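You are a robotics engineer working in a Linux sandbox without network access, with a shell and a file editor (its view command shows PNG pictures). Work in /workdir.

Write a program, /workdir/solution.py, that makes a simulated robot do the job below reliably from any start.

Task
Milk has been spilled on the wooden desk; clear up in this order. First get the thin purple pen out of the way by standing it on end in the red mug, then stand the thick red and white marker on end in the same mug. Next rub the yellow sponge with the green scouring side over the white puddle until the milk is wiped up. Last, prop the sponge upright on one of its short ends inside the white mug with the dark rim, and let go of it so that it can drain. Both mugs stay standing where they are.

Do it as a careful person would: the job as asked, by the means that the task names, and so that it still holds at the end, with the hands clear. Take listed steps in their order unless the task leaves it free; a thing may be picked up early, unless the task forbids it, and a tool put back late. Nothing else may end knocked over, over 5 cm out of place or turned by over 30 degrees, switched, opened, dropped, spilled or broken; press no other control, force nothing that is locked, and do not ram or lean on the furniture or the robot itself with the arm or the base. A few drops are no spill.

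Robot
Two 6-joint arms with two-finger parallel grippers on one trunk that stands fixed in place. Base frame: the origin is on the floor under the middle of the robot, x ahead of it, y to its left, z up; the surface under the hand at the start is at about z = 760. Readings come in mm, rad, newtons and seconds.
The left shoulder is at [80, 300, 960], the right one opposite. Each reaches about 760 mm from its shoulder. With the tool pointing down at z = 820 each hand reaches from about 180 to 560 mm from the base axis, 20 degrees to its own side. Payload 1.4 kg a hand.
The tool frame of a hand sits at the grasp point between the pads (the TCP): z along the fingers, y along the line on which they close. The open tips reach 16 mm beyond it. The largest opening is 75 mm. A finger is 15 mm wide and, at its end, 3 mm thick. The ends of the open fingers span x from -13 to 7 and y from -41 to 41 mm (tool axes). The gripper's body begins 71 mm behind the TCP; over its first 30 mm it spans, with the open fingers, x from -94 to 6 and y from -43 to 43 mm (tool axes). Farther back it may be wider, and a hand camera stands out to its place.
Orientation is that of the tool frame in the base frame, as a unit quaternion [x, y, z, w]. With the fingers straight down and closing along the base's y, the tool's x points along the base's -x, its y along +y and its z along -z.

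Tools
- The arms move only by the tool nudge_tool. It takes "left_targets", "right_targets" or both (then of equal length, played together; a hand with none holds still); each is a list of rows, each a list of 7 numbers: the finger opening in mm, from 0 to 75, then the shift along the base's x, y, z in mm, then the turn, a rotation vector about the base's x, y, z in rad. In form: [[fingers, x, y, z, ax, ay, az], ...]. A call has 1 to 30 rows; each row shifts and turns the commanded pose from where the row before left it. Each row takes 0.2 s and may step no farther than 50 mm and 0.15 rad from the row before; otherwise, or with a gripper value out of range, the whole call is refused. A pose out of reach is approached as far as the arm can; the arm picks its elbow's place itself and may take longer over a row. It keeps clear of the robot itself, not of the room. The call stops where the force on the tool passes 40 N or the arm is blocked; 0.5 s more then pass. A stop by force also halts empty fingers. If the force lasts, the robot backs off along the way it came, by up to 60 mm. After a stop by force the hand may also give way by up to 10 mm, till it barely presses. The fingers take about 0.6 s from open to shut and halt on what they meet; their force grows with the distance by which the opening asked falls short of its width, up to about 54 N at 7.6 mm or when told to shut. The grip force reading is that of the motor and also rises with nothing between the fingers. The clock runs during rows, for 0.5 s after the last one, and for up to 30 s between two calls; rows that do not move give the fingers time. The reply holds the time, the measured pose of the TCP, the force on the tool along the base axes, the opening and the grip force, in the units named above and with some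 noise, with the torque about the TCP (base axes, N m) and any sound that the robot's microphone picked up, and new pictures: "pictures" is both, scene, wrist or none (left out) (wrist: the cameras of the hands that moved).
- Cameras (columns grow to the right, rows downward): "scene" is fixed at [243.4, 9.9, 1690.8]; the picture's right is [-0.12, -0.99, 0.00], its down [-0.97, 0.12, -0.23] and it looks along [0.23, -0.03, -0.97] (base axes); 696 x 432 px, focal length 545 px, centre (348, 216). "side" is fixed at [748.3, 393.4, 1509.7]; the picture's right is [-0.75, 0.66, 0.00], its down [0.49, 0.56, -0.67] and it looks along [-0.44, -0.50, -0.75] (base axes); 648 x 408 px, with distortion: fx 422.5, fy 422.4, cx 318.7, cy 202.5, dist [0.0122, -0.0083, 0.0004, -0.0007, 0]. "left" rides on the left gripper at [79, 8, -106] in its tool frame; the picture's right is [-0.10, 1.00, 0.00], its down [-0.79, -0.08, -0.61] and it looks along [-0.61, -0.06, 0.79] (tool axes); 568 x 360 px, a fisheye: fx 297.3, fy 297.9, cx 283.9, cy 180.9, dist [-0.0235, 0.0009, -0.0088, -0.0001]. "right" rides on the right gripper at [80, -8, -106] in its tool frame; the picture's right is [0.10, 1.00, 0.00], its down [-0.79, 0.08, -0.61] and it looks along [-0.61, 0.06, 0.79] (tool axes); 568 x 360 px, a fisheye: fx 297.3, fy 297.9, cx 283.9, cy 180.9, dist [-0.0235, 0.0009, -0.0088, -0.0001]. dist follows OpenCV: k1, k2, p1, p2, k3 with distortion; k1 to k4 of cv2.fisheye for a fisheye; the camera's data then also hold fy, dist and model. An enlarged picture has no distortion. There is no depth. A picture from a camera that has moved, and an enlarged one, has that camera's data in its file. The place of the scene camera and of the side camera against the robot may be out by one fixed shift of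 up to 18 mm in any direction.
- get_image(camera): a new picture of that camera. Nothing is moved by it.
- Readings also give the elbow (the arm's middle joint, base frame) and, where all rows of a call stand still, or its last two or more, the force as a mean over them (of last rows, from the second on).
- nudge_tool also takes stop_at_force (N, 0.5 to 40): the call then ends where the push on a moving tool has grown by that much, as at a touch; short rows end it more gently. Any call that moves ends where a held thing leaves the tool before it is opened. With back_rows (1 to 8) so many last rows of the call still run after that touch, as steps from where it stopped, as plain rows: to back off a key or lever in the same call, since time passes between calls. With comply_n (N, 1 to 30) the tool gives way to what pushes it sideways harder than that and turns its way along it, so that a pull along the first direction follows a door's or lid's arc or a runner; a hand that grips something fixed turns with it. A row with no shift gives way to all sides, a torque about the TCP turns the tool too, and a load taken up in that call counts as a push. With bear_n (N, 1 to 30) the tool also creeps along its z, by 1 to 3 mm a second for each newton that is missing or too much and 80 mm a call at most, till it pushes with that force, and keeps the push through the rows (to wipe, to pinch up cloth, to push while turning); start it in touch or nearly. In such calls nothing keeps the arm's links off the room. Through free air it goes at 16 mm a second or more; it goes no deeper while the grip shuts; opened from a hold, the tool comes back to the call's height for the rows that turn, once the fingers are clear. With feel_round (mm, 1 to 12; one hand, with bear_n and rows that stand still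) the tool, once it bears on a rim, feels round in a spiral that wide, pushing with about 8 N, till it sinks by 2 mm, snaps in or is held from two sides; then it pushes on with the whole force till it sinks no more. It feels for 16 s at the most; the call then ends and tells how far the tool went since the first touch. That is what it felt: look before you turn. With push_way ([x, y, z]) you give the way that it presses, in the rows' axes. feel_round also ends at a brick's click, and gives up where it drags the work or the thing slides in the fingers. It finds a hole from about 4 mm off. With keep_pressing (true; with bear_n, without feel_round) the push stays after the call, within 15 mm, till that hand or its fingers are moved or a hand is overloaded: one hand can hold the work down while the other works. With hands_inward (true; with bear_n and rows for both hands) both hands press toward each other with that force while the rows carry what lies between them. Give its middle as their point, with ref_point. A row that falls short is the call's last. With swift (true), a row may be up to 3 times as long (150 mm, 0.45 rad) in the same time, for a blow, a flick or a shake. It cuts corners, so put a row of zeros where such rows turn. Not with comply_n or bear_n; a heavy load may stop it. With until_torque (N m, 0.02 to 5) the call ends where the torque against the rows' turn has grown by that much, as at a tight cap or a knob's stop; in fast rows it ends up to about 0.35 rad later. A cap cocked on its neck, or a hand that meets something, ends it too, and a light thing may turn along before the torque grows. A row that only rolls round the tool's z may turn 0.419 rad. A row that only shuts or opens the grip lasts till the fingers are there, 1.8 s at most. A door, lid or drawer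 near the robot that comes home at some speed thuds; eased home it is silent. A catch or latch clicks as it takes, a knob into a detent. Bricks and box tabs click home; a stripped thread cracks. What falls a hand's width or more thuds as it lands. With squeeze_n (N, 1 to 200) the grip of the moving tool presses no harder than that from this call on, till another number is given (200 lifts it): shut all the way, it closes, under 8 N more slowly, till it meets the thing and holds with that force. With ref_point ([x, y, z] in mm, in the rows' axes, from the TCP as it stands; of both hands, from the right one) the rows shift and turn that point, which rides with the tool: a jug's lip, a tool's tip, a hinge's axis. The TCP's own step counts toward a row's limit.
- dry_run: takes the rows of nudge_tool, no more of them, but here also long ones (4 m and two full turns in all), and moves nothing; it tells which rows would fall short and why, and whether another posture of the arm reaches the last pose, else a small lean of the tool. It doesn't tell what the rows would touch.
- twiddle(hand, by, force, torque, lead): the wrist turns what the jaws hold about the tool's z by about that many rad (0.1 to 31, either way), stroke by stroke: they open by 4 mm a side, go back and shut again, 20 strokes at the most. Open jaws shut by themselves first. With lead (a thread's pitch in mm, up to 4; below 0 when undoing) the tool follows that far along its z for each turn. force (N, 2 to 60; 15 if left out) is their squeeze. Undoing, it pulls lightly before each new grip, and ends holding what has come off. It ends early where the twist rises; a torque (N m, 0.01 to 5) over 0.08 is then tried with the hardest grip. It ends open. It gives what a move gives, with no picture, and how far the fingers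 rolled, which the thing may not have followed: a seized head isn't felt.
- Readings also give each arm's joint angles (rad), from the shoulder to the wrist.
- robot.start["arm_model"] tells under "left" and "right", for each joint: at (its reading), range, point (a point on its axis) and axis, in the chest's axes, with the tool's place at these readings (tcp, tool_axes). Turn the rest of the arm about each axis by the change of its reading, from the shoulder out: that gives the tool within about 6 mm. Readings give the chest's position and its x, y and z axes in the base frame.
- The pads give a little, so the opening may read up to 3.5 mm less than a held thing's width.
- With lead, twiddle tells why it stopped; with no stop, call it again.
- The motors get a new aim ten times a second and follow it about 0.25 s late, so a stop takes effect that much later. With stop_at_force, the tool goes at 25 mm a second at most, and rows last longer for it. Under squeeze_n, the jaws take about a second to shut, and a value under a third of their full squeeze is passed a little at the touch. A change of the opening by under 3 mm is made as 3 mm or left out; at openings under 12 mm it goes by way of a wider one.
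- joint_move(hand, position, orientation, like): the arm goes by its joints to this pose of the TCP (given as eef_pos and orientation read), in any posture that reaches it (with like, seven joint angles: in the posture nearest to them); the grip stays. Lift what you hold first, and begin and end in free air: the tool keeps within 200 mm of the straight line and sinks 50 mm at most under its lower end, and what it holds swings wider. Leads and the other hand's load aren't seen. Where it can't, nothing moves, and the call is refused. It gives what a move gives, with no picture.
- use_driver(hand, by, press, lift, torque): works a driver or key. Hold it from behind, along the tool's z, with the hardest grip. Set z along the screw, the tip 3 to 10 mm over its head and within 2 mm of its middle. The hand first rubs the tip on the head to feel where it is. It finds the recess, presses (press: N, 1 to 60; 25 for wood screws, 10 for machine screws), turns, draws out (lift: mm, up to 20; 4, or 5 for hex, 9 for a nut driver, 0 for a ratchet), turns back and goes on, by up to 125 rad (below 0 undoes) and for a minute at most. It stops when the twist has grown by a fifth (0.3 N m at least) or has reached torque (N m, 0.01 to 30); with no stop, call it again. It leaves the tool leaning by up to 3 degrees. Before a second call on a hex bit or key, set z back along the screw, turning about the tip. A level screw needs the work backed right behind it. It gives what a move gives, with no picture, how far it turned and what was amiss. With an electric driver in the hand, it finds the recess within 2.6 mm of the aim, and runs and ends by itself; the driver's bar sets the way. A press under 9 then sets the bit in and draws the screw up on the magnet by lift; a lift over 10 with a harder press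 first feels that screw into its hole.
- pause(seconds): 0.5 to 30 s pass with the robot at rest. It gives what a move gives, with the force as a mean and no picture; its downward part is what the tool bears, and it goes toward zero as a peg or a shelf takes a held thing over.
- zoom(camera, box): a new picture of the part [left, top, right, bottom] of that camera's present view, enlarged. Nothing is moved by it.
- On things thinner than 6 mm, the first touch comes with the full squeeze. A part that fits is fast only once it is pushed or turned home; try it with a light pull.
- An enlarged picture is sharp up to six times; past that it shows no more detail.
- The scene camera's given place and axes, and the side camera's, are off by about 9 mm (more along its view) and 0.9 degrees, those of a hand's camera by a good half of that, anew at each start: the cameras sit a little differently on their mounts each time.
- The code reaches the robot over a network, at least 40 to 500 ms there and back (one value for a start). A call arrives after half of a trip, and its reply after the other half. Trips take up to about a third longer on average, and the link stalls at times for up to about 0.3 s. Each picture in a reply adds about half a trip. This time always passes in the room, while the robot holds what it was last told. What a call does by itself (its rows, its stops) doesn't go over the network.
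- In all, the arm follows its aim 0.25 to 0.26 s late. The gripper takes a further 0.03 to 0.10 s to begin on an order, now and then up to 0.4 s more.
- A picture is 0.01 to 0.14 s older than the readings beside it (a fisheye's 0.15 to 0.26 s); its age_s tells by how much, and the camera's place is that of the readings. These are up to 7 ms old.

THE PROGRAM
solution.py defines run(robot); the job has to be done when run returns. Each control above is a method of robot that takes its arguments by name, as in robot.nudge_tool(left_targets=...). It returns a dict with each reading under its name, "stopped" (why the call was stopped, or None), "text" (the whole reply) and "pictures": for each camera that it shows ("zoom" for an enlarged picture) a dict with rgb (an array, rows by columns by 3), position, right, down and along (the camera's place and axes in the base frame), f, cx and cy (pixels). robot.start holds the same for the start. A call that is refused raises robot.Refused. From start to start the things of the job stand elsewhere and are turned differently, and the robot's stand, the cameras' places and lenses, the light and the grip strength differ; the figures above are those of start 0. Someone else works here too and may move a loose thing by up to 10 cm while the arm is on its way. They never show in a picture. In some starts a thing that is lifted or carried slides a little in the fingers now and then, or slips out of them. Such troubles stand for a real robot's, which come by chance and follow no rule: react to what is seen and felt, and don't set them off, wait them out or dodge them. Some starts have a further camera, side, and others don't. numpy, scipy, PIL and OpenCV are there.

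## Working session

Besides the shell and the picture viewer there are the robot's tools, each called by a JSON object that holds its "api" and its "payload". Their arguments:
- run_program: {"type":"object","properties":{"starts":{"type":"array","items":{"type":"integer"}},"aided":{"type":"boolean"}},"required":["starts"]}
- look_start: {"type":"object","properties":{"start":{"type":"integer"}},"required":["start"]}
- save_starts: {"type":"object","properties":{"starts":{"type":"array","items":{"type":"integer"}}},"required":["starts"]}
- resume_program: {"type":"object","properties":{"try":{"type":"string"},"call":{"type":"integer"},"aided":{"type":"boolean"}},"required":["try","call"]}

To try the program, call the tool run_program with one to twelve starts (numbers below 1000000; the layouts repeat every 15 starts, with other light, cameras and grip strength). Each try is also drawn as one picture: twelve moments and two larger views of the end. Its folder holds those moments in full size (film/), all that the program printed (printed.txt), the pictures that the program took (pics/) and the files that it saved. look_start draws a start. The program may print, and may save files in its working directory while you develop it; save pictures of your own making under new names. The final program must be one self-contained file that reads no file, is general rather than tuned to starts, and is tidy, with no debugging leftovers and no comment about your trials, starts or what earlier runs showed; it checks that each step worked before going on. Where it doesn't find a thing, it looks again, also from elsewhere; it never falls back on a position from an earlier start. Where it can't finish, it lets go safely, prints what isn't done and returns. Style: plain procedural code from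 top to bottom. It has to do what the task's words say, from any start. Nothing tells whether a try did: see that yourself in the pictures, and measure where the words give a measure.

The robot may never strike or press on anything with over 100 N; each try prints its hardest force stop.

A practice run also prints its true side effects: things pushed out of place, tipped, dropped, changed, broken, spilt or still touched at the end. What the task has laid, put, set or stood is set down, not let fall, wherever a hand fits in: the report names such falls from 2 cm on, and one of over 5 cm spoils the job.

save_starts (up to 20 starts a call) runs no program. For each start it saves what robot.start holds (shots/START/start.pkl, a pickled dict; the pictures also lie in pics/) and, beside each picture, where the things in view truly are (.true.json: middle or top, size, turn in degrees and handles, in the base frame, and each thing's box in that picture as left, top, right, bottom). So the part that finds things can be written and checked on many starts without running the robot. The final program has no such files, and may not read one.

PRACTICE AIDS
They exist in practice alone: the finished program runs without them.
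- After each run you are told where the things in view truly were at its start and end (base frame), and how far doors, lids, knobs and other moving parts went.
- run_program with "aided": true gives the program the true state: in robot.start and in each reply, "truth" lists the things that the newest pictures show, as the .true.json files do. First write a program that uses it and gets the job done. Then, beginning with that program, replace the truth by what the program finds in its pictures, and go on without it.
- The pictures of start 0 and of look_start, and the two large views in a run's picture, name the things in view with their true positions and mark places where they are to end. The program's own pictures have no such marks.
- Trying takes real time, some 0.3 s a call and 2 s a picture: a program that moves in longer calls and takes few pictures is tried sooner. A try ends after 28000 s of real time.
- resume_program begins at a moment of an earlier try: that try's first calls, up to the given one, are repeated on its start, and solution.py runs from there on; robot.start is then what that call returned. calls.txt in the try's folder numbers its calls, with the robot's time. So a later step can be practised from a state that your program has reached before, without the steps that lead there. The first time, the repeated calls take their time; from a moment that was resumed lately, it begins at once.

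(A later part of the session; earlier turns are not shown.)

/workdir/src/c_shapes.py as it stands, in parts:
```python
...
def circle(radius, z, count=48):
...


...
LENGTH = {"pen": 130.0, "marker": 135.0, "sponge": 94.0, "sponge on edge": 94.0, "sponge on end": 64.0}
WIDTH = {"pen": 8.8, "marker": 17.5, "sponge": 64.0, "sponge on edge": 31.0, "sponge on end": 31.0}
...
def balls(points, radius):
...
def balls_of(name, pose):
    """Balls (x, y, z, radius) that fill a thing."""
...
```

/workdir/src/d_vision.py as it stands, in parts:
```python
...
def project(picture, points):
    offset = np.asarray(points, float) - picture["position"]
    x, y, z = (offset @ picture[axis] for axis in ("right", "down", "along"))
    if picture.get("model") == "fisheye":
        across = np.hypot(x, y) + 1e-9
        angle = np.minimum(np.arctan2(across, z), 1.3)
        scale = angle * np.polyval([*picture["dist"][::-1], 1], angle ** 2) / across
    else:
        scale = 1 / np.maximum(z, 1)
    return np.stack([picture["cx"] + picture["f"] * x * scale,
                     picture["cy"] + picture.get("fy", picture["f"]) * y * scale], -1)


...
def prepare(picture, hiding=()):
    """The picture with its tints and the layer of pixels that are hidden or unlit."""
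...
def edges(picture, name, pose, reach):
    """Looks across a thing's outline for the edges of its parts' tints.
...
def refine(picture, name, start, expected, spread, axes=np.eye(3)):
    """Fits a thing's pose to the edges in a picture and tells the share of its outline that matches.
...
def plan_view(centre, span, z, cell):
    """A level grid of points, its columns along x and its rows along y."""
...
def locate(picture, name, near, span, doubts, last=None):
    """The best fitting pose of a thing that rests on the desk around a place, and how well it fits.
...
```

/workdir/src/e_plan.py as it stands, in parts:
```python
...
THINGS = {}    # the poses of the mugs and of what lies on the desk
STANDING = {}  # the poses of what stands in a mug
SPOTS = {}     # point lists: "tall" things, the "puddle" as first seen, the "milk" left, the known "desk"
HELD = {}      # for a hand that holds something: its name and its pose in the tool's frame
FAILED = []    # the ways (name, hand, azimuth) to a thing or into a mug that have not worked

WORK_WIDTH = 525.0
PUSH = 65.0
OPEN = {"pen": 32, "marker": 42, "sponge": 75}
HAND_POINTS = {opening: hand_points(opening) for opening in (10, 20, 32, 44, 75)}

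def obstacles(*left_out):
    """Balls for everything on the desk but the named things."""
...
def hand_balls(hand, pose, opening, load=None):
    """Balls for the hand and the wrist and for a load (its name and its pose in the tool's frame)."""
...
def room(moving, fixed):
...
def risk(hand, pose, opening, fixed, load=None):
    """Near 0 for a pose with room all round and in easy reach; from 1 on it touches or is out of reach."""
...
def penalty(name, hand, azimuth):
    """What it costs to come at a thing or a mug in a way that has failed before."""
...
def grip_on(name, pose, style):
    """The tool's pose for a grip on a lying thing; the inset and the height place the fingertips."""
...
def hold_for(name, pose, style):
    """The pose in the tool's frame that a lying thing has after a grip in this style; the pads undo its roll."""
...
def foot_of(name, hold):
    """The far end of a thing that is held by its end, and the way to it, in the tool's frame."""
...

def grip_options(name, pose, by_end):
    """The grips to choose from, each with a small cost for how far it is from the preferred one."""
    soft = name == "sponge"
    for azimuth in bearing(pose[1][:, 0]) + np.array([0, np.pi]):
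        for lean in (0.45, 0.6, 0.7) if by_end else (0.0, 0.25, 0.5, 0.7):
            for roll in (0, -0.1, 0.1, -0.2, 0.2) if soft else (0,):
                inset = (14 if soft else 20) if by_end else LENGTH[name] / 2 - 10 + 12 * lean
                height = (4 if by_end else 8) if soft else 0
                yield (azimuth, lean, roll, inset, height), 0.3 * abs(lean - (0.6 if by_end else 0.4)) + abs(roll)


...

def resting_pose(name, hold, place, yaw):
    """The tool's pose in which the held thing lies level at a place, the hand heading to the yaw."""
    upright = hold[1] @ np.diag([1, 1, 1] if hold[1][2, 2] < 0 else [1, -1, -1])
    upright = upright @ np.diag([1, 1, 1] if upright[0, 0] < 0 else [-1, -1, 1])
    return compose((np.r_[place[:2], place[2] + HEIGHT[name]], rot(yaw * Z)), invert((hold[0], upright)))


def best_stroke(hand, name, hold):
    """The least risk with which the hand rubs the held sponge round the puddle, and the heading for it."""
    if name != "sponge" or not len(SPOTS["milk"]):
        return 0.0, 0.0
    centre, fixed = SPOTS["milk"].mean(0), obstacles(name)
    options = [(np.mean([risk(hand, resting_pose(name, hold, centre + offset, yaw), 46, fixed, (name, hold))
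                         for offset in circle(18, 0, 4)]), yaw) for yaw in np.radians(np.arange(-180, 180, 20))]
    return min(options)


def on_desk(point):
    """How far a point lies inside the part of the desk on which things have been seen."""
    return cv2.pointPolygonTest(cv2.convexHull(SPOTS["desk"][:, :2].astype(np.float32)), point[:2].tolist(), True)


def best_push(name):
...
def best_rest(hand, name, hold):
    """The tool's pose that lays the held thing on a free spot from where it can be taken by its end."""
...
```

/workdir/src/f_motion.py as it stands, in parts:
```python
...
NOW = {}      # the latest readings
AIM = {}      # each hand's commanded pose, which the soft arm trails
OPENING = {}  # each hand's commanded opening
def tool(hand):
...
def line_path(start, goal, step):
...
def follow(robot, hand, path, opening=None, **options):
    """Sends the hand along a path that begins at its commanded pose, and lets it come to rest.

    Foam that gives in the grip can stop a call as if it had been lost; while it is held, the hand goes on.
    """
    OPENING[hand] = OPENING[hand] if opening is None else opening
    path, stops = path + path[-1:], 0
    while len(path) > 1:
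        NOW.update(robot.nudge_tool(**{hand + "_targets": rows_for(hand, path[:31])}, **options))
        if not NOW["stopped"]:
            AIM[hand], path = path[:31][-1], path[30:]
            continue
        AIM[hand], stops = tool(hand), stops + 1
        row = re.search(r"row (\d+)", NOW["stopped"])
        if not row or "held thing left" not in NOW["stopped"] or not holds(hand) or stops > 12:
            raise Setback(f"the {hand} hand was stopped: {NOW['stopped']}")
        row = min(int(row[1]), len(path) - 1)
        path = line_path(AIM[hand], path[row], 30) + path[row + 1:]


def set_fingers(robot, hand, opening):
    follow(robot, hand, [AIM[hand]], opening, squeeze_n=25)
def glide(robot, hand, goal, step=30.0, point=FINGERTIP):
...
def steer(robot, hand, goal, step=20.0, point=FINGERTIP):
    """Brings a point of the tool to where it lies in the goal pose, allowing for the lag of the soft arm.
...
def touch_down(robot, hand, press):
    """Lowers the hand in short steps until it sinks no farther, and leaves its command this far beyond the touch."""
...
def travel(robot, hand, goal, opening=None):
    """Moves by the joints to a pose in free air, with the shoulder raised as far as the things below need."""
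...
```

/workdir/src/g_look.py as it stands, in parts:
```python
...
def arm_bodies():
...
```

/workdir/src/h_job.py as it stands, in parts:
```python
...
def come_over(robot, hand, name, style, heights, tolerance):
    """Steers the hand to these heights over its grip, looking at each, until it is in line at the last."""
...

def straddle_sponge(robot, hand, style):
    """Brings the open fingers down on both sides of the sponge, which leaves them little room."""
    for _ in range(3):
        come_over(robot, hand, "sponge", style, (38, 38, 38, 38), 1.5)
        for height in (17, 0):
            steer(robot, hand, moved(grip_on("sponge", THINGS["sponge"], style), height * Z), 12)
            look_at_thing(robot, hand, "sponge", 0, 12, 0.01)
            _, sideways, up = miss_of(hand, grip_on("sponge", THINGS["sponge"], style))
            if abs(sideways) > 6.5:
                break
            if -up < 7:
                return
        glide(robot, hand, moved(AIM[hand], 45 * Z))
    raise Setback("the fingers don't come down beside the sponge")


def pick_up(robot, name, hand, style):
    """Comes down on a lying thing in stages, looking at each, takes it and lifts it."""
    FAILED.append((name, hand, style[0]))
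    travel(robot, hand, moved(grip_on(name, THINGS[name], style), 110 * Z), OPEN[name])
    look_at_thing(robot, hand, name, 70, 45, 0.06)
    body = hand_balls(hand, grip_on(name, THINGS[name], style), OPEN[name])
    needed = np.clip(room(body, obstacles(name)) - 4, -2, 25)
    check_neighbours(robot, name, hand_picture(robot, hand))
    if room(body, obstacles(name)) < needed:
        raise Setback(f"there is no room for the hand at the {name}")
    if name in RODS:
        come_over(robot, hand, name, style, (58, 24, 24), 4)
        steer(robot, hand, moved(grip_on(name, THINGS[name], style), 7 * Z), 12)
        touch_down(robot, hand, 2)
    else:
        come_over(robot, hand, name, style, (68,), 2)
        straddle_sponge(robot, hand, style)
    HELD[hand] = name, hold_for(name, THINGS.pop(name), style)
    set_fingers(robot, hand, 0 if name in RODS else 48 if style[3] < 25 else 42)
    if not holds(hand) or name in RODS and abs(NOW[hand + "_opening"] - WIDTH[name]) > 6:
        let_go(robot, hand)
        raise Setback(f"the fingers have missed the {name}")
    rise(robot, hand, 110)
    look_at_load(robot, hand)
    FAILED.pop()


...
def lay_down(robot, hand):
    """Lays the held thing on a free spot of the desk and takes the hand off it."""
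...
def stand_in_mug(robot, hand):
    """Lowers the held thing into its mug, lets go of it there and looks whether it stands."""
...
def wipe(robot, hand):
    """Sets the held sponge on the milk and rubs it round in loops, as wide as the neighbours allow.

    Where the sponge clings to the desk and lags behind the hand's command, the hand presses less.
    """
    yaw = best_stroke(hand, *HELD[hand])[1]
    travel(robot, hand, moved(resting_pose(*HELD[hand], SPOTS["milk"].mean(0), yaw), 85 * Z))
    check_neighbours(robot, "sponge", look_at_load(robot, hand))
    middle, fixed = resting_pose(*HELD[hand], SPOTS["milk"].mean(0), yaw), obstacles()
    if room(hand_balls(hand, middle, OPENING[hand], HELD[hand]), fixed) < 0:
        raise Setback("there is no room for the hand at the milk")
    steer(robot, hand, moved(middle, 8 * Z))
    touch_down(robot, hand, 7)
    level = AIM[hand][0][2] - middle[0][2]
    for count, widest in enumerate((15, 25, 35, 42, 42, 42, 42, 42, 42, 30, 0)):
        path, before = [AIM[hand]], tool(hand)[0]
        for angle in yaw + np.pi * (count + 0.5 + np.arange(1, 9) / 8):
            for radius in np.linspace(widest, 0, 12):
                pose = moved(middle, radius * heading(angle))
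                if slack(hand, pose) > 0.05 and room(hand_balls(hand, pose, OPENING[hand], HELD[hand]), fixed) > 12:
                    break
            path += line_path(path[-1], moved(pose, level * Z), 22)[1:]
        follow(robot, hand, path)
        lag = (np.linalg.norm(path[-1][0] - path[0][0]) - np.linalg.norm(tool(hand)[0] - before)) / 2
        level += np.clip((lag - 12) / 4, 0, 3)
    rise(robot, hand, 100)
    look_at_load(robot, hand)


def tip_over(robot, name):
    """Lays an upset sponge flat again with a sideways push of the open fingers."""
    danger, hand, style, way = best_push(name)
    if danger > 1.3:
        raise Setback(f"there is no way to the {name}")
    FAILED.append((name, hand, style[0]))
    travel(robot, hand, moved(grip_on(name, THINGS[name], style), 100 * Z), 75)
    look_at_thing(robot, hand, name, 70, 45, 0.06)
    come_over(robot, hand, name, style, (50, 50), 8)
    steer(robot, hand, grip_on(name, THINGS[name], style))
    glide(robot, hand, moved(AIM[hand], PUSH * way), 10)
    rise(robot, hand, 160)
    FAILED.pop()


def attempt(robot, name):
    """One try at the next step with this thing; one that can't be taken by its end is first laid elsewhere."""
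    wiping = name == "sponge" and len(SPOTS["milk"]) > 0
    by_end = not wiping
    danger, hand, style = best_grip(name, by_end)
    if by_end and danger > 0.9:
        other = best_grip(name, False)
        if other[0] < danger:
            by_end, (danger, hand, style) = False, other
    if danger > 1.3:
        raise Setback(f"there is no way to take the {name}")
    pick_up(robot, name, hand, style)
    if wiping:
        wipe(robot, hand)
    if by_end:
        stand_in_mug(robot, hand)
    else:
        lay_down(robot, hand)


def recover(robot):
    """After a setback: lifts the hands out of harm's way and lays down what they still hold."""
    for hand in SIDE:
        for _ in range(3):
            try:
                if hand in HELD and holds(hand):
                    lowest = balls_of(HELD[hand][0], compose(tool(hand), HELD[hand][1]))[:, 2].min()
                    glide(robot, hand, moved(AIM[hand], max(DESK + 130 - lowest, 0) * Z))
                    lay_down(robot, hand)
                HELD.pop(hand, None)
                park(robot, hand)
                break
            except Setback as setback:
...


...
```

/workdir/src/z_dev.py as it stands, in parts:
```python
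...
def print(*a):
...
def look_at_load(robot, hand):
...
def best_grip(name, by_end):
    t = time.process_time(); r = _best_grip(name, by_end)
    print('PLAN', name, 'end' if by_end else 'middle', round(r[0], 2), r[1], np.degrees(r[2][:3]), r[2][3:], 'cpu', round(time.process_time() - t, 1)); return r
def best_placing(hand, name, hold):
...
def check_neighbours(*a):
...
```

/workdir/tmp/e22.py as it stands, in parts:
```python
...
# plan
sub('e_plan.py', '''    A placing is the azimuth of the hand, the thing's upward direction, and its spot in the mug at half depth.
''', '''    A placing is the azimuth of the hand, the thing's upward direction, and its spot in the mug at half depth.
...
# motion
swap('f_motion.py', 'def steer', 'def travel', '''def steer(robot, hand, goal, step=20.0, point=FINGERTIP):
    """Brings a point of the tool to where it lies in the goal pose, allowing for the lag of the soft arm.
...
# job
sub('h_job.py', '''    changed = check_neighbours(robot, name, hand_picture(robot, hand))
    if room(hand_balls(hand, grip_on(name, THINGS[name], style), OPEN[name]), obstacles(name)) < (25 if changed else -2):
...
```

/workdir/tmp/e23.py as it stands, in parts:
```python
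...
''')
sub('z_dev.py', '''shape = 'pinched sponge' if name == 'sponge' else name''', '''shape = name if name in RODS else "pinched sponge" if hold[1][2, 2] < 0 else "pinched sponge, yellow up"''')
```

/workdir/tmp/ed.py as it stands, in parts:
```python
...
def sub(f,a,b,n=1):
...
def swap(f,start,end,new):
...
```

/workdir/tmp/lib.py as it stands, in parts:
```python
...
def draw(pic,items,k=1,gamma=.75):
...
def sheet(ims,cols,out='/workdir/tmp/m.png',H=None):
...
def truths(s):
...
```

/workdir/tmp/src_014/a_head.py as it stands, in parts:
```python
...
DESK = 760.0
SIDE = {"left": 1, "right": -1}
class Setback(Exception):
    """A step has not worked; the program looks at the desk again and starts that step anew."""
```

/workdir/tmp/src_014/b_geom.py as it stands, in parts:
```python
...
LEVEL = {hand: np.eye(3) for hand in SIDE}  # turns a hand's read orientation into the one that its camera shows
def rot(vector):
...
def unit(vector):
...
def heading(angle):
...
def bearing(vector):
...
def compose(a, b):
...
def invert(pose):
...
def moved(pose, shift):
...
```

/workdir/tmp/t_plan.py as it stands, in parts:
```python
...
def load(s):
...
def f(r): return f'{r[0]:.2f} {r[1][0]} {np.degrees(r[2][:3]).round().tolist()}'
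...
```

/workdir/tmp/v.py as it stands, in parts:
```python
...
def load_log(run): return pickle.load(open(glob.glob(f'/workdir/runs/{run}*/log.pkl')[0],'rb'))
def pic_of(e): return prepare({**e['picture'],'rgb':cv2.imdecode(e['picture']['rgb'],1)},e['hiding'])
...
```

View /workdir/tmp/m1.png

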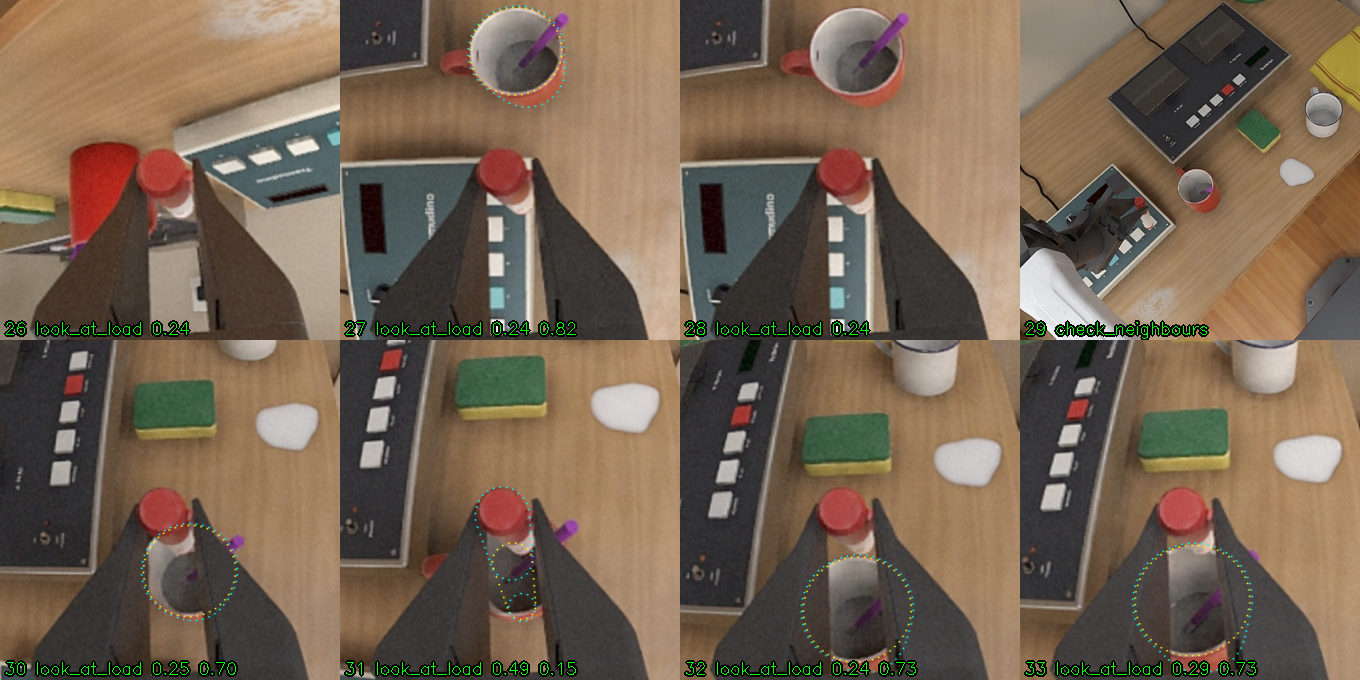

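View /workdir/tmp/m.png

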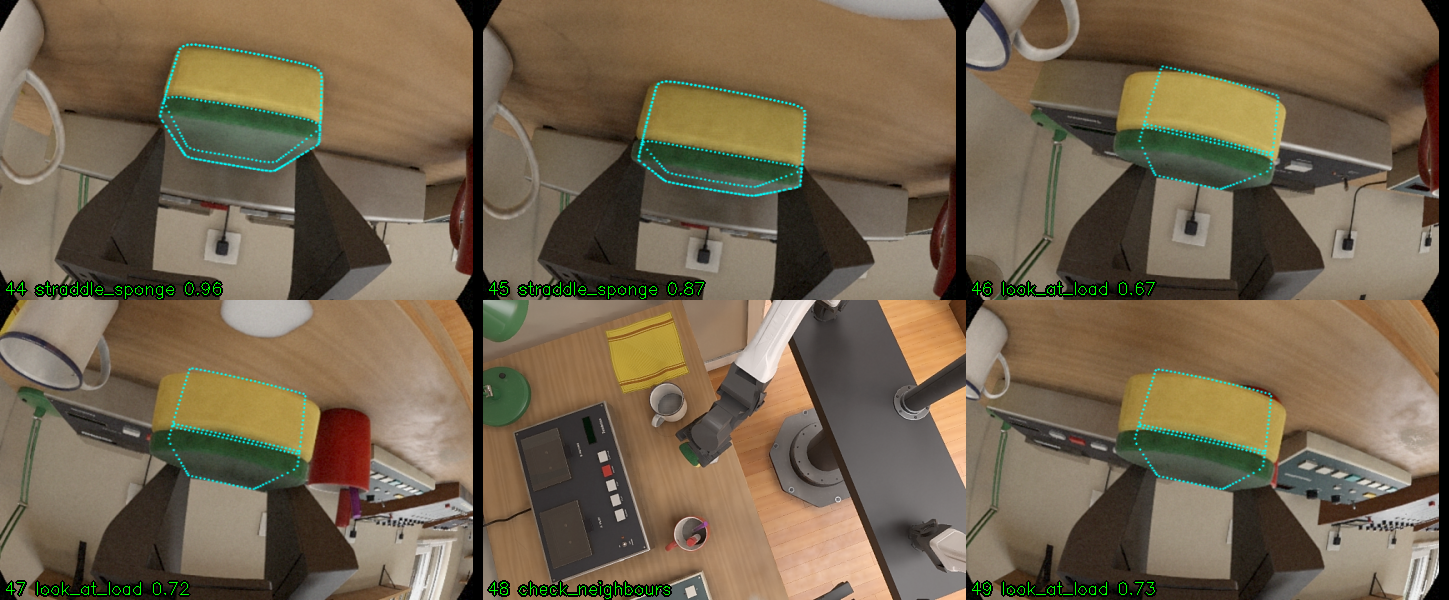

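```bash
cd /workdir/tmp; nproc; cat chains.py | head -40; cat > stress.py <<'E'
import os
os.environ['OMP_NUM_THREADS']=os.environ['OPENBLAS_NUM_THREADS']='1'
from t_plan import *
from multiprocessing import Pool
cv2.setNumThreads(1)
def machines(s):
    for c in ('scene','left','right','side'):
        try: t=json.load(open(f'/workdir/shots/{s}/pics/000_{c}.true.json'))
        except Exception: continue
        for th in t['things']:
            if th['name']=='step six button':
                x,y=th['centre'][:2]; dx,dy=x-563,y-316
                drum=plan_view((625+dx,370+dy),(100,160),DESK+60,10).reshape(-1,3)
                deck=plan_view((725+dx,-60+dy),(110,205),DESK+60,10).reshape(-1,3)
                return balls(np.vstack([drum,deck]),0.1),330+dx
def flat_gap(a,b): return (np.hypot(a[:,:1]-b[:,0],a[:,1:2]-b[:,1])-a[:,3:]-b[:,3]).min()
def choose(name,by_end):
    danger,hand,style=best_grip(name,by_end)
    if by_end and danger>0.9:
        o=best_grip(name,False)
        if o[0]<danger: return o+('mid',)
    return danger,hand,style,'end' if by_end else 'mid'
def displace(k):
    s=k%15; rng=np.random.default_rng(k); load(s); mach,front=machines(s)
    name=['pen','marker','sponge','red mug','white mug'][(k//15)%5]
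    for _ in range(200):
        d=rng.uniform(50,100)*heading(rng.uniform(0,6.283)); pose=THINGS[name][0]+d,rot(rng.uniform(-.25,.25)*Z)@THINGS[name][1]
        b=balls_of(name,pose); others=np.vstack([mach]+[balls_of(n,p) for n,p in THINGS.items() if n!=name])
        g=flat_gap(b,others)
        if g>12 and (b[:,0]-b[:,3]).min()>front and flat_gap(b,balls(SPOTS['puddle'],0))>5: break
    THINGS[name]=pose
    return s,name,d,g
def case(k):
    s,name,d,g=displace(k); out={}; t=time.process_time()
    for n in ('pen','marker'):
        out[n]=choose(n,True); rim=THINGS['red mug'][0]
        if n=='pen':
            up=unit(Z+.4*heading(bearing(np.array([60,300*SIDE[out[n][1]],0])-rim))); STANDING[n]=(rim-40*Z+18*up,np.c_[up,X,Y])
        else: STANDING[n]=(rim-20*Z,np.c_[Z,X,Y])
        del THINGS[n]
    out['wipe']=r=choose('sponge',False)
    if r[0]<4:
        h=hold_for('sponge',THINGS['sponge'],r[2]); st=best_stroke(r[1],'sponge',h); del THINGS['sponge']
        AIM[r[1]]=(SPOTS['milk'].mean(0),None); THINGS['sponge']=compose(best_rest(r[1],'sponge',h),h); out['sponge']=choose('sponge',True)
    return k,s,name,d,g,out,time.process_time()-t
if __name__=='__main__':
    ks=eval(sys.argv[1]); R=Pool(int(os.environ.get('J',4))).map(case,ks,1); bad=0
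    for k,s,name,d,g,out,t in R:
        w={n:v for n,v in out.items() if v[0]>float(sys.argv[2])}
        if w: bad+=1; print(k,'layout',s,name,d[:2].round(),'gap',round(g),' | '.join(f'{n} {v[3]} {f(v)} {v[2][3]:.0f}' for n,v in w.items()))
    print(bad,'of',len(R),'cpu',np.mean([r[-1] for r in R]).round(1),max(r[-1] for r in R),'mid',sum(r[5][n][3]=='mid' for r in R for n in ('pen','marker','sponge') if n in r[5]))
E
cat > t18.py <<'E'
from stress import *
ims=[]
for s in (3,1,0,13):
    d=pickle.load(open(f'/workdir/shots/{s}/start.pkl','rb')); NOW.update(d); p=prepare(d['pictures']['scene'],arm_bodies()); T=truths(s)
    off=locate(p,'sponge',T['sponge'][0],(50,50),(1,.005))[0][0]-T['sponge'][0]
    m,front=machines(s); im=draw(p,[],2)
    for q in project(p,m[:,:3]+off): cv2.circle(im,tuple((2*q).astype(int).tolist()),1,(0,255,0),-1)
    for q in project(p,np.array([[front,y,DESK] for y in range(-400,400,10)])+off): cv2.circle(im,tuple((2*q).astype(int).tolist()),1,(0,0,255),-1)
    ims.append(im)
sheet(ims,2,H=480)
E
python t18.py
```

```text
2
import sys,re,glob
for f in sorted(glob.glob(f'/workdir/runs/{sys.argv[1]}*/log.txt')):
    out=[];last=None
    for l in open(f):
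        if l.startswith('PLAN'): out.append('\n   '+l[5:8]+l.split()[2][0]); last=None
        m=re.search(r'\[(\d+)\] held \w+ q=(\S+) \[(.*?)\] foot \[(.*?)\] pitch (\S+)',l)
        if m:
            c=[float(x) for x in m[3].split()]; k=(round(float(m[5])),round(c[0]),round(c[1]),round(c[2]))
            if not last or max(abs(a-b) for a,b in zip(k,last))>2: out.append(f' [{m[1]}]{k[0]}({k[1]},{k[2]},{k[3]})q{m[2][1:]}'); last=k
    print(f.split('/')[-2],''.join(out))
```

View /workdir/tmp/m.png

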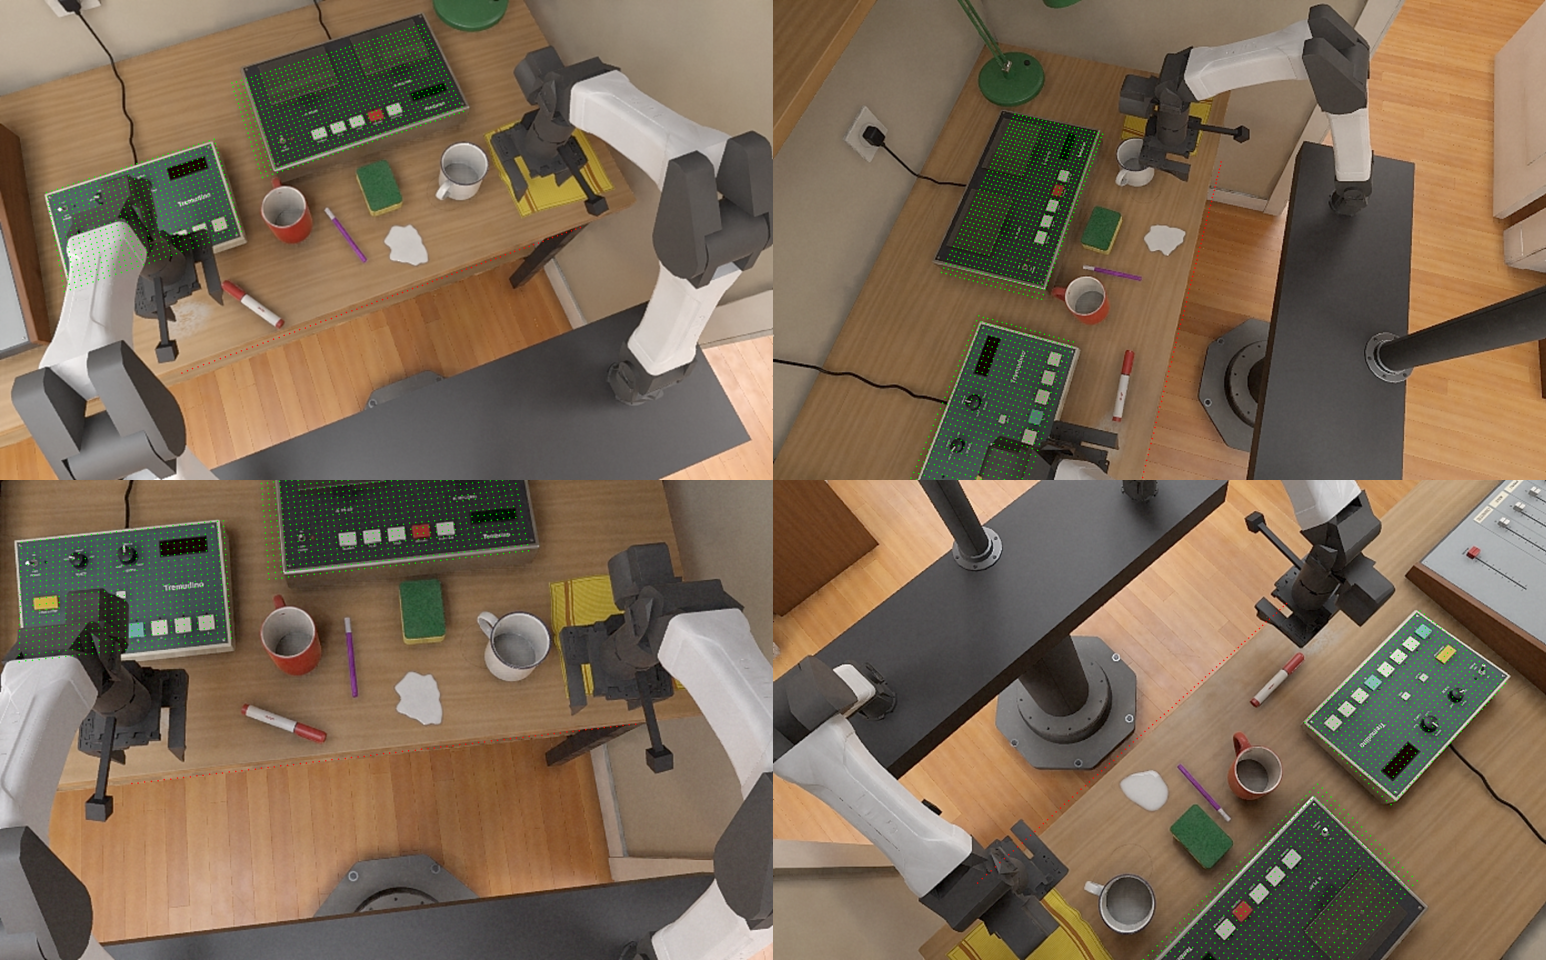

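```bash
cd /workdir/tmp; sed -i 's/(725+dx,-60+dy),(110,205)/(735+dx,-70+dy),(115,195)/' stress.py; time J=2 python stress.py 'range(150)' 0.75
```

```text
4 layout 4 pen [ 67. -13.] gap 27 pen end 4.50 l [314.0, 40.0, 0.0] 20
8 layout 8 pen [66. -5.] gap 14 pen end 4.50 r [-0.0, 40.0, 0.0] 20
28 layout 13 marker [49. 16.] gap 25 marker end 4.50 l [267.0, 34.0, 0.0] 20
35 layout 5 sponge [-17. -59.] gap 14 wipe mid 1.25 r [-0.0, 14.0, -11.0] 40
39 layout 9 sponge [-23.  53.] gap 13 pen end 1.01 l [3.0, 34.0, 0.0] 20
40 layout 10 sponge [ 43. -90.] gap 16 wipe mid 0.94 r [92.0, 14.0, -11.0] 40
47 layout 2 red mug [-50. -17.] gap 16 pen end 1.02 r [10.0, 40.0, 0.0] 20
49 layout 4 red mug [-13. -67.] gap 20 marker end 0.77 l [-29.0, 40.0, 0.0] 20
52 layout 7 red mug [-48. -16.] gap 20 pen end 4.50 r [0.0, 34.0, 0.0] 20
54 layout 9 red mug [-61.  -7.] gap 26 pen end 4.50 l [3.0, 34.0, 0.0] 20
56 layout 11 red mug [-39.  31.] gap 13 marker end 1.20 r [95.0, 40.0, 0.0] 20
59 layout 14 red mug [-67. -34.] gap -19 pen end 9.00 l [174.0, 34.0, 0.0] 20
67 layout 7 white mug [49. 51.] gap 19 wipe mid 1.09 r [0.0, 29.0, -11.0] 43
73 layout 13 white mug [-25.  70.] gap 15 wipe mid 4.50 r [0.0, 40.0, -11.0] 45
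79 layout 4 pen [44. 27.] gap 13 pen end 4.92 l [291.0, 40.0, 0.0] 20
108 layout 3 sponge [  6. -70.] gap 14 wipe mid 4.50 r [-3.0, 14.0, -11.0] 40
111 layout 6 sponge [-32.  51.] gap 18 pen end 0.78 l [15.0, 40.0, 0.0] 20
115 layout 10 sponge [ 43. -48.] gap 15 wipe mid 0.84 r [87.0, 29.0, -11.0] 43
120 layout 0 red mug [-49.  11.] gap 14 marker end 0.77 l [64.0, 40.0, 0.0] 20
122 layout 2 red mug [-92. -13.] gap 27 pen end 4.50 r [10.0, 40.0, 0.0] 20
128 layout 8 red mug [-82.  14.] gap 39 pen end 0.76 l [5.0, 40.0, 0.0] 20
133 layout 13 red mug [-98.  -8.] gap 19 pen mid 4.50 l [-2.0, 29.0, 0.0] 61
22 of 150 cpu 2.0 3.3833046000000024 mid 2
real	2m52.987s
user	5m42.899s
sys	0m0.934s
```

```bash
cd /workdir/tmp; cp -r ../src src_017; cat > e25.py <<'E'
from ed import *
sub('e_plan.py','''FAILED = []    # the ways (name, hand, azimuth) to a thing or into a mug that have not worked
''','''FAILED = []    # the ways (name, hand, azimuth) to a thing or into a mug that have not worked
SHIFTED = []   # the things that have been laid elsewhere for a better grip
''')
sub('e_plan.py','''PUSH = 65.0
''','''PUSH = 65.0
TOO_RISKY = 2.2
''')
swap('e_plan.py','def grip_options(','def resting_pose(','''def grip_options(name, pose, purpose):
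    """The grips to choose from, each with a small cost for how far it is from the preferred one."""
    soft, length = name == "sponge", LENGTH[name]
    for azimuth in bearing(pose[1][:, 0]) + np.array([0, np.pi]):
        for lean in (0.45, 0.6, 0.7) if purpose == "stand" else (0.0, 0.25, 0.5, 0.7):
            middle, near_end = length / 2 - 10 + 12 * lean, 14 if soft else 20
            for inset in {"stand": [near_end], "wipe": [middle], "shift": [middle, 12, length - 24]}[purpose]:
                for roll in (0, -0.1, 0.1, -0.2, 0.2, -0.3, 0.3):
                    height = max(4 if purpose == "stand" else 8, 40 * abs(roll)) if soft else 0
                    cost = 0.3 * abs(lean - (0.6 if purpose == "stand" else 0.4)) + abs(roll) + 2 * roll ** 2
                    yield (azimuth, lean, roll, inset, height), cost + 0.002 * abs(inset - middle)


def best_grip(name, purpose):
    """The least risk, with its hand and style, of taking a thing to "stand" it up, to "wipe" or to "shift" it."""
    pose, fixed, options, to_use = THINGS[name], obstacles(name), [], {}
    use = {"stand": best_placing, "wipe": best_stroke}.get(purpose)
    for hand in SIDE:
        for style, cost in grip_options(name, pose, purpose):
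            to_take = risk(hand, grip_on(name, pose, style), OPEN[name], fixed)
            if use and to_take < TOO_RISKY and (hand, style[1]) not in to_use:
                to_use[hand, style[1]] = use(hand, name, hold_for(name, pose, style))[0]
            later = to_use.get((hand, style[1]), 9) if use else 0
            options.append((to_take + later + cost + penalty(name, hand, style[0]), max(to_take, later / 2), hand, style))
    return min(options)[1:]


''')
swap('e_plan.py','def best_stroke(','def on_desk(','''def best_stroke(hand, name, hold):
    """The least risk with which the hand rubs the held sponge round the milk, and its pose in the middle of that."""
    fixed, best = obstacles(name), (99.0, None)
    for aside in np.vstack([np.zeros(3), circle(20, 0, 6), circle(40, 0, 8)]):
        for yaw in np.radians(np.arange(-180, 180, 20)):
            middle = resting_pose(name, hold, SPOTS["milk"].mean(0) + aside, yaw)
            total = np.linalg.norm(aside) / 50
            for offset in circle(18, 0, 4):
                if total < best[0]:
                    total += risk(hand, moved(middle, offset), 46, fixed, (name, hold)) / 4
            best = min(best, (total, middle), key=lambda option: option[0])
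    return best


''')
sub('f_motion.py','''        row = min(int(row[1]), len(path) - 1)
        path = line_path(AIM[hand], path[row], 30) + path[row + 1:]
''','''        row = min(int(row[1]), len(path) - 1)
        if row == len(path) - 1 and stops > 1:
            break
        path = line_path(AIM[hand], path[row], 30) + path[row + 1:]
''')
sub('h_job.py','needed = np.clip(room(body, obstacles(name)) - 4, -2, 25)','needed = min(room(body, obstacles(name)) - 4, 25)')
sub('h_job.py','''        come_over(robot, hand, name, style, (58, 24, 24), 4)
        steer(robot, hand, moved(grip_on(name, THINGS[name], style), 7 * Z), 12)
        touch_down(robot, hand, 2)
''','''        straddle_rod(robot, hand, name, style)
''')
sub('h_job.py','''        come_over(robot, hand, name, style, (68,), 2)
        straddle_sponge(robot, hand, style)
''','''        straddle_sponge(robot, hand, style)
''')
sub('h_job.py','''leaves them little room."""
''','''leaves them little room."""
    come_over(robot, hand, "sponge", style, (68,), 2)
''')
sub('h_job.py','def straddle_sponge(','''def straddle_rod(robot, hand, name, style):
    """Sets the open fingers on the desk on both sides of a rod; a rolled hand sinks further as they close in."""
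    come_over(robot, hand, name, style, (58, 24, 24), 4)
    raised = abs(style[2]) * (OPEN[name] - WIDTH[name]) / 2
    steer(robot, hand, moved(grip_on(name, THINGS[name], style), (7 + raised) * Z), 12)
    touch_down(robot, hand, 2)
    if raised:
        set_fingers(robot, hand, WIDTH[name] + 7)
        glide(robot, hand, moved(AIM[hand], -raised * Z))


def straddle_sponge(''')
swap('h_job.py','    yaw = best_stroke(hand, *HELD[hand])[1]','    steer(robot, hand, moved(middle, 8 * Z))','''    travel(robot, hand, moved(best_stroke(hand, *HELD[hand])[1], 85 * Z))
    check_neighbours(robot, "sponge", look_at_load(robot, hand))
    middle, fixed = best_stroke(hand, *HELD[hand])[1], obstacles()
    margin = min(room(hand_balls(hand, middle, OPENING[hand], HELD[hand]), fixed) / 2, 12)
    if margin < 0:
        raise Setback("there is no room for the hand at the milk")
    travel(robot, hand, moved(middle, 85 * Z))
''')
sub('h_job.py','yaw + np.pi * (count + 0.5 + np.arange(1, 9) / 8)','bearing(middle[1][:, 1]) + np.pi * (count + np.arange(1, 9) / 8)')
sub('h_job.py','HELD[hand]), fixed) > 12:','HELD[hand]), fixed) > margin:')
swap('h_job.py','def attempt(','def recover(','''def attempt(robot, name):
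    """One try at the next step with this thing; one that lies badly for that step is first laid elsewhere."""
    purpose = "wipe" if name == "sponge" and len(SPOTS["milk"]) else "stand"
    danger, hand, style = best_grip(name, purpose)
    if danger > 0.7 + 0.5 * SHIFTED.count(name):
        other = best_grip(name, "shift")
        if other[0] < danger - 0.2:
            purpose, (danger, hand, style) = "shift", other
            SHIFTED.append(name)
    if danger > TOO_RISKY:
        raise Setback(f"there is no way to take the {name}")
    pick_up(robot, name, hand, style)
    if purpose == "wipe":
        wipe(robot, hand)
    if purpose == "stand":
        stand_in_mug(robot, hand)
    else:
        lay_down(robot, hand)


''')
sub('h_job.py','''    if danger > 1.3:
        raise Setback(f"there is no way to the {name}")''','''    if danger > TOO_RISKY:
        raise Setback(f"there is no way to the {name}")''')
sub('z_dev.py',"'end' if by_end else 'middle'","by_end")
s=open('stress.py').read()
a=s.index('def choose'); b=s.index('def displace')
s=s[:a]+'''def choose(name,by_end):
    purpose='stand' if by_end else 'wipe'
    danger,hand,style=best_grip(name,purpose)
    if danger>0.7:
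        o=best_grip(name,'shift')
        if o[0]<danger-.2: return o+('mid',)
    return danger,hand,style,purpose
'''+s[b:]
s=s.replace("st=best_stroke(r[1],'sponge',h); ","st=best_stroke(r[1],'sponge',h); out['stroke']=(st[0]/1.5,r[1],r[2],''); ").replace("if v[0]>float(sys.argv[2])}","if v[0]>float(sys.argv[2]) or v[3]=='mid' or abs(v[2][2])>.25 and n!='stroke'}")
open('stress.py','w').write(s)
E
python e25.py; time J=2 python stress.py '[4,8,28,35,39,40,47,49,52,54,56,67,73,79,108,111,115,120,122,128,133]' 0.5
```

```text
4 layout 4 pen [ 67. -13.] gap 27 pen stand 0.27 l [314.0, 40.0, 17.0] 20 | marker stand 0.63 l [-29.0, 34.0, 0.0] 20
8 layout 8 pen [66. -5.] gap 14 marker stand 0.58 l [-56.0, 40.0, 0.0] 20
28 layout 13 marker [49. 16.] gap 25 marker stand 0.61 l [267.0, 26.0, 17.0] 20
35 layout 5 sponge [-17. -59.] gap 14 wipe wipe 0.75 r [-0.0, 14.0, -17.0] 40
39 layout 9 sponge [-23.  53.] gap 13 pen mid 0.77 l [3.0, 40.0, -6.0] 12
40 layout 10 sponge [ 43. -90.] gap 16 wipe mid 0.35 r [92.0, 0.0, -17.0] 70
49 layout 4 red mug [-13. -67.] gap 20 marker mid 0.00 l [-29.0, 29.0, 0.0] 64
52 layout 7 red mug [-48. -16.] gap 20 pen stand 0.69 l [0.0, 40.0, 17.0] 20
54 layout 9 red mug [-61.  -7.] gap 26 pen stand 0.33 l [3.0, 34.0, 17.0] 20
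56 layout 11 red mug [-39.  31.] gap 13 marker stand 0.56 r [95.0, 40.0, -11.0] 20
67 layout 7 white mug [49. 51.] gap 19 wipe wipe 0.56 r [0.0, 29.0, -17.0] 43
73 layout 13 white mug [-25.  70.] gap 15 marker stand 0.56 l [272.0, 26.0, 0.0] 20 | wipe mid 0.70 r [0.0, 40.0, -11.0] 12
108 layout 3 sponge [  6. -70.] gap 14 wipe wipe 0.84 r [-3.0, 29.0, -17.0] 43
111 layout 6 sponge [-32.  51.] gap 18 pen stand 0.63 l [15.0, 40.0, -6.0] 20
115 layout 10 sponge [ 43. -48.] gap 15 wipe wipe 0.35 r [87.0, 14.0, -17.0] 40
122 layout 2 red mug [-92. -13.] gap 27 pen stand 0.24 r [10.0, 34.0, 17.0] 20
133 layout 13 red mug [-98.  -8.] gap 19 pen stand 0.80 l [-2.0, 40.0, 17.0] 20
17 of 21 cpu 2.2 3.477708676999999 mid 2
real	0m27.552s
user	0m52.845s
sys	0m0.164s
```

```bash
cd /workdir/tmp; cat > e26.py <<'E'
from ed import *
swap('e_plan.py','def best_stroke(','def on_desk(','''def best_stroke(hand, name, hold):
    """The least risk with which the hand rubs the held sponge round the milk, how far off its middle, and the heading."""
    fixed, best = obstacles(name), (99.0, None, None)
    for aside in np.vstack([np.zeros(3), circle(20, 0, 6), circle(40, 0, 8)]):
        for yaw in np.radians(np.arange(-180, 180, 20)):
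            middle = resting_pose(name, hold, SPOTS["milk"].mean(0) + aside, yaw)
            total = np.linalg.norm(aside) / 50
            for offset in circle(18, 0, 4):
                if total < best[0]:
                    total += risk(hand, moved(middle, offset), 46, fixed, (name, hold)) / 4
            best = min(best, (total, aside, yaw), key=lambda option: option[0])
    return best


''')
sub('e_plan.py','max(to_take, later / 2), hand, style))','max(to_take, 0.4 * later), hand, style))')
swap('h_job.py','    travel(robot, hand, moved(best_stroke(','    steer(robot, hand, moved(middle, 8 * Z))','''    _, aside, yaw = best_stroke(hand, *HELD[hand])
    travel(robot, hand, moved(resting_pose(*HELD[hand], SPOTS["milk"].mean(0) + aside, yaw), 85 * Z))
    check_neighbours(robot, "sponge", look_at_load(robot, hand))
    middle, fixed = resting_pose(*HELD[hand], SPOTS["milk"].mean(0) + aside, yaw), obstacles()
    margin = min(room(hand_balls(hand, middle, OPENING[hand], HELD[hand]), fixed) / 2, 12)
    if margin < 0:
        raise Setback("there is no room for the hand at the milk")
''')
sub('h_job.py','bearing(middle[1][:, 1]) + np.pi * (count + np.arange(1, 9) / 8)','yaw + np.pi * (count + 0.5 + np.arange(1, 9) / 8)')
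E
python e26.py; cat > t19.py <<'E'
from v import *
def pitch(name,h):
    f,w=foot_of(name,h); return np.degrees([np.arctan2(-w[0],w[2]),np.arcsin(w[1])]).round(1).tolist()
L,M=load_log('017_start27'); ims=[]
hold=L[26]['held']['left'][1]
for i in (26,27,30,31,32):
    e=L[i]; NOW.update(e['now']); LEVEL.update(e['level']); p=pic_of(e); pose=tool('left'); st=compose(pose,hold)
    points, normals, offsets, strength = edges(p,'marker',st,8)
    distance = np.linalg.norm(points - p["position"], axis=1)
    near = (distance < distance.min(initial=200) + 15) & (np.abs(normals[:, 1]) > 0.5)
    print(i,offsets[near],strength[near].round(1))
    for spread in ([4,1,4,.02,.1,.02],[4,1.5,4,.06,.1,.06]):
        fit,q=refine(p,'marker',st,st,spread,pose[1]); h=compose(invert(pose),fit); print('   ',round(q,2),h[0],pitch('marker',h))
        ims.append(draw(p,[('marker',fit)],4)[380:860,880:1360])
sheet(ims,5,H=280)
E
python t19.py; python chains.py 017 | grep -v "^   \(pen\|spo\)"
```

```text
26 [ 0.   0.   0.  -1.  -1.5 -1.5 -1.5 -2.  -2.5 -3. ] [0.5 0.7 0.7 0.7 0.7 0.7 0.7 0.7 0.7 0.7]
    0.53 [-31.   -0.6  46.3] [42.0, 0.6]
    0.47 [-28.1  -1.3  45. ] [39.9, -0.4]
27 [ 1.  2.  2.  1.  1.  1.  1.  1.  0. -1.] [0.6 0.6 0.7 0.7 0.7 0.6 0.7 0.7 0.7 0.7]
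    0.53 [-28.5  -0.1  47.9] [40.2, 0.5]
    0.58 [-26.   -1.1  46.6] [38.6, -0.9]
30 [ 1.5  1.5  1.5  1.5  1.   1.   1.   1.   0.  -0.5] [0.8 0.8 0.8 0.7 0.8 0.8 0.7 0.7 0.7 0.7]
    0.57 [-26.6  -0.1  47. ] [38.9, 0.2]
    0.62 [-25.6  -1.   46.2] [38.3, -0.9]
31 [ 2.5  2.5  2.   2.   1.5  1.5  1.   0.5  0.  -1. ] [0.8 0.8 0.8 0.8 0.8 0.8 0.7 0.7 0.7 0.7]
    0.54 [-29.7  -0.4  47.4] [41.7, 0.5]
    0.55 [-30.   -0.3  47.8] [41.8, 0.7]
32 [ 2.5  2.5  2.5  2.5  2.   2.   1.5  1.5  0.5 -0.5 -1.5] [0.7 0.8 0.8 0.8 0.7 0.8 0.7 0.7 0.7 0.8 0.7]
    0.67 [-29.2  -0.2  48. ] [41.3, 0.6]
    0.68 [-29.6  -0.1  48.7] [41.3, 0.7]
017_start27 
   mare [26]50(-36,0,40)q.24 [31]60(-40,-1,27)q.49
   mare [44]47(-35,-1,43)q.56
017_start28 
017_start30 
   mare [26]54(-34,-1,38)q.51
017_start32 
   mare
   mare [35]53(-36,0,39)q.74 [39]53(-31,-2,35)q.80 [41]53(-34,-2,37)q.75
017_start33 
   mare [28]49(-36,0,44)q.72
017_start34 
   mare [25]62(-37,0,28)q.84
017_start35 
   mare [26]56(-38,0,35)q.37 [27]52(-36,0,38)q.55
017_start36 
   mare [26]54(-38,-2,36)q.55
017_start37 
   mare [27]50(-36,0,40)q.55
017_start38 
   mare [26]50(-36,0,40)q.54 [33]56(-38,0,33)q.67
017_start39 
   mare [26]52(-37,0,40)q.47
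017_start46 
   mare
   mare
   marm
   mare
   marm
   mare
   marm
   mare
   marm
   mare
   marm
   mare
   marm
   mare
   marm
```

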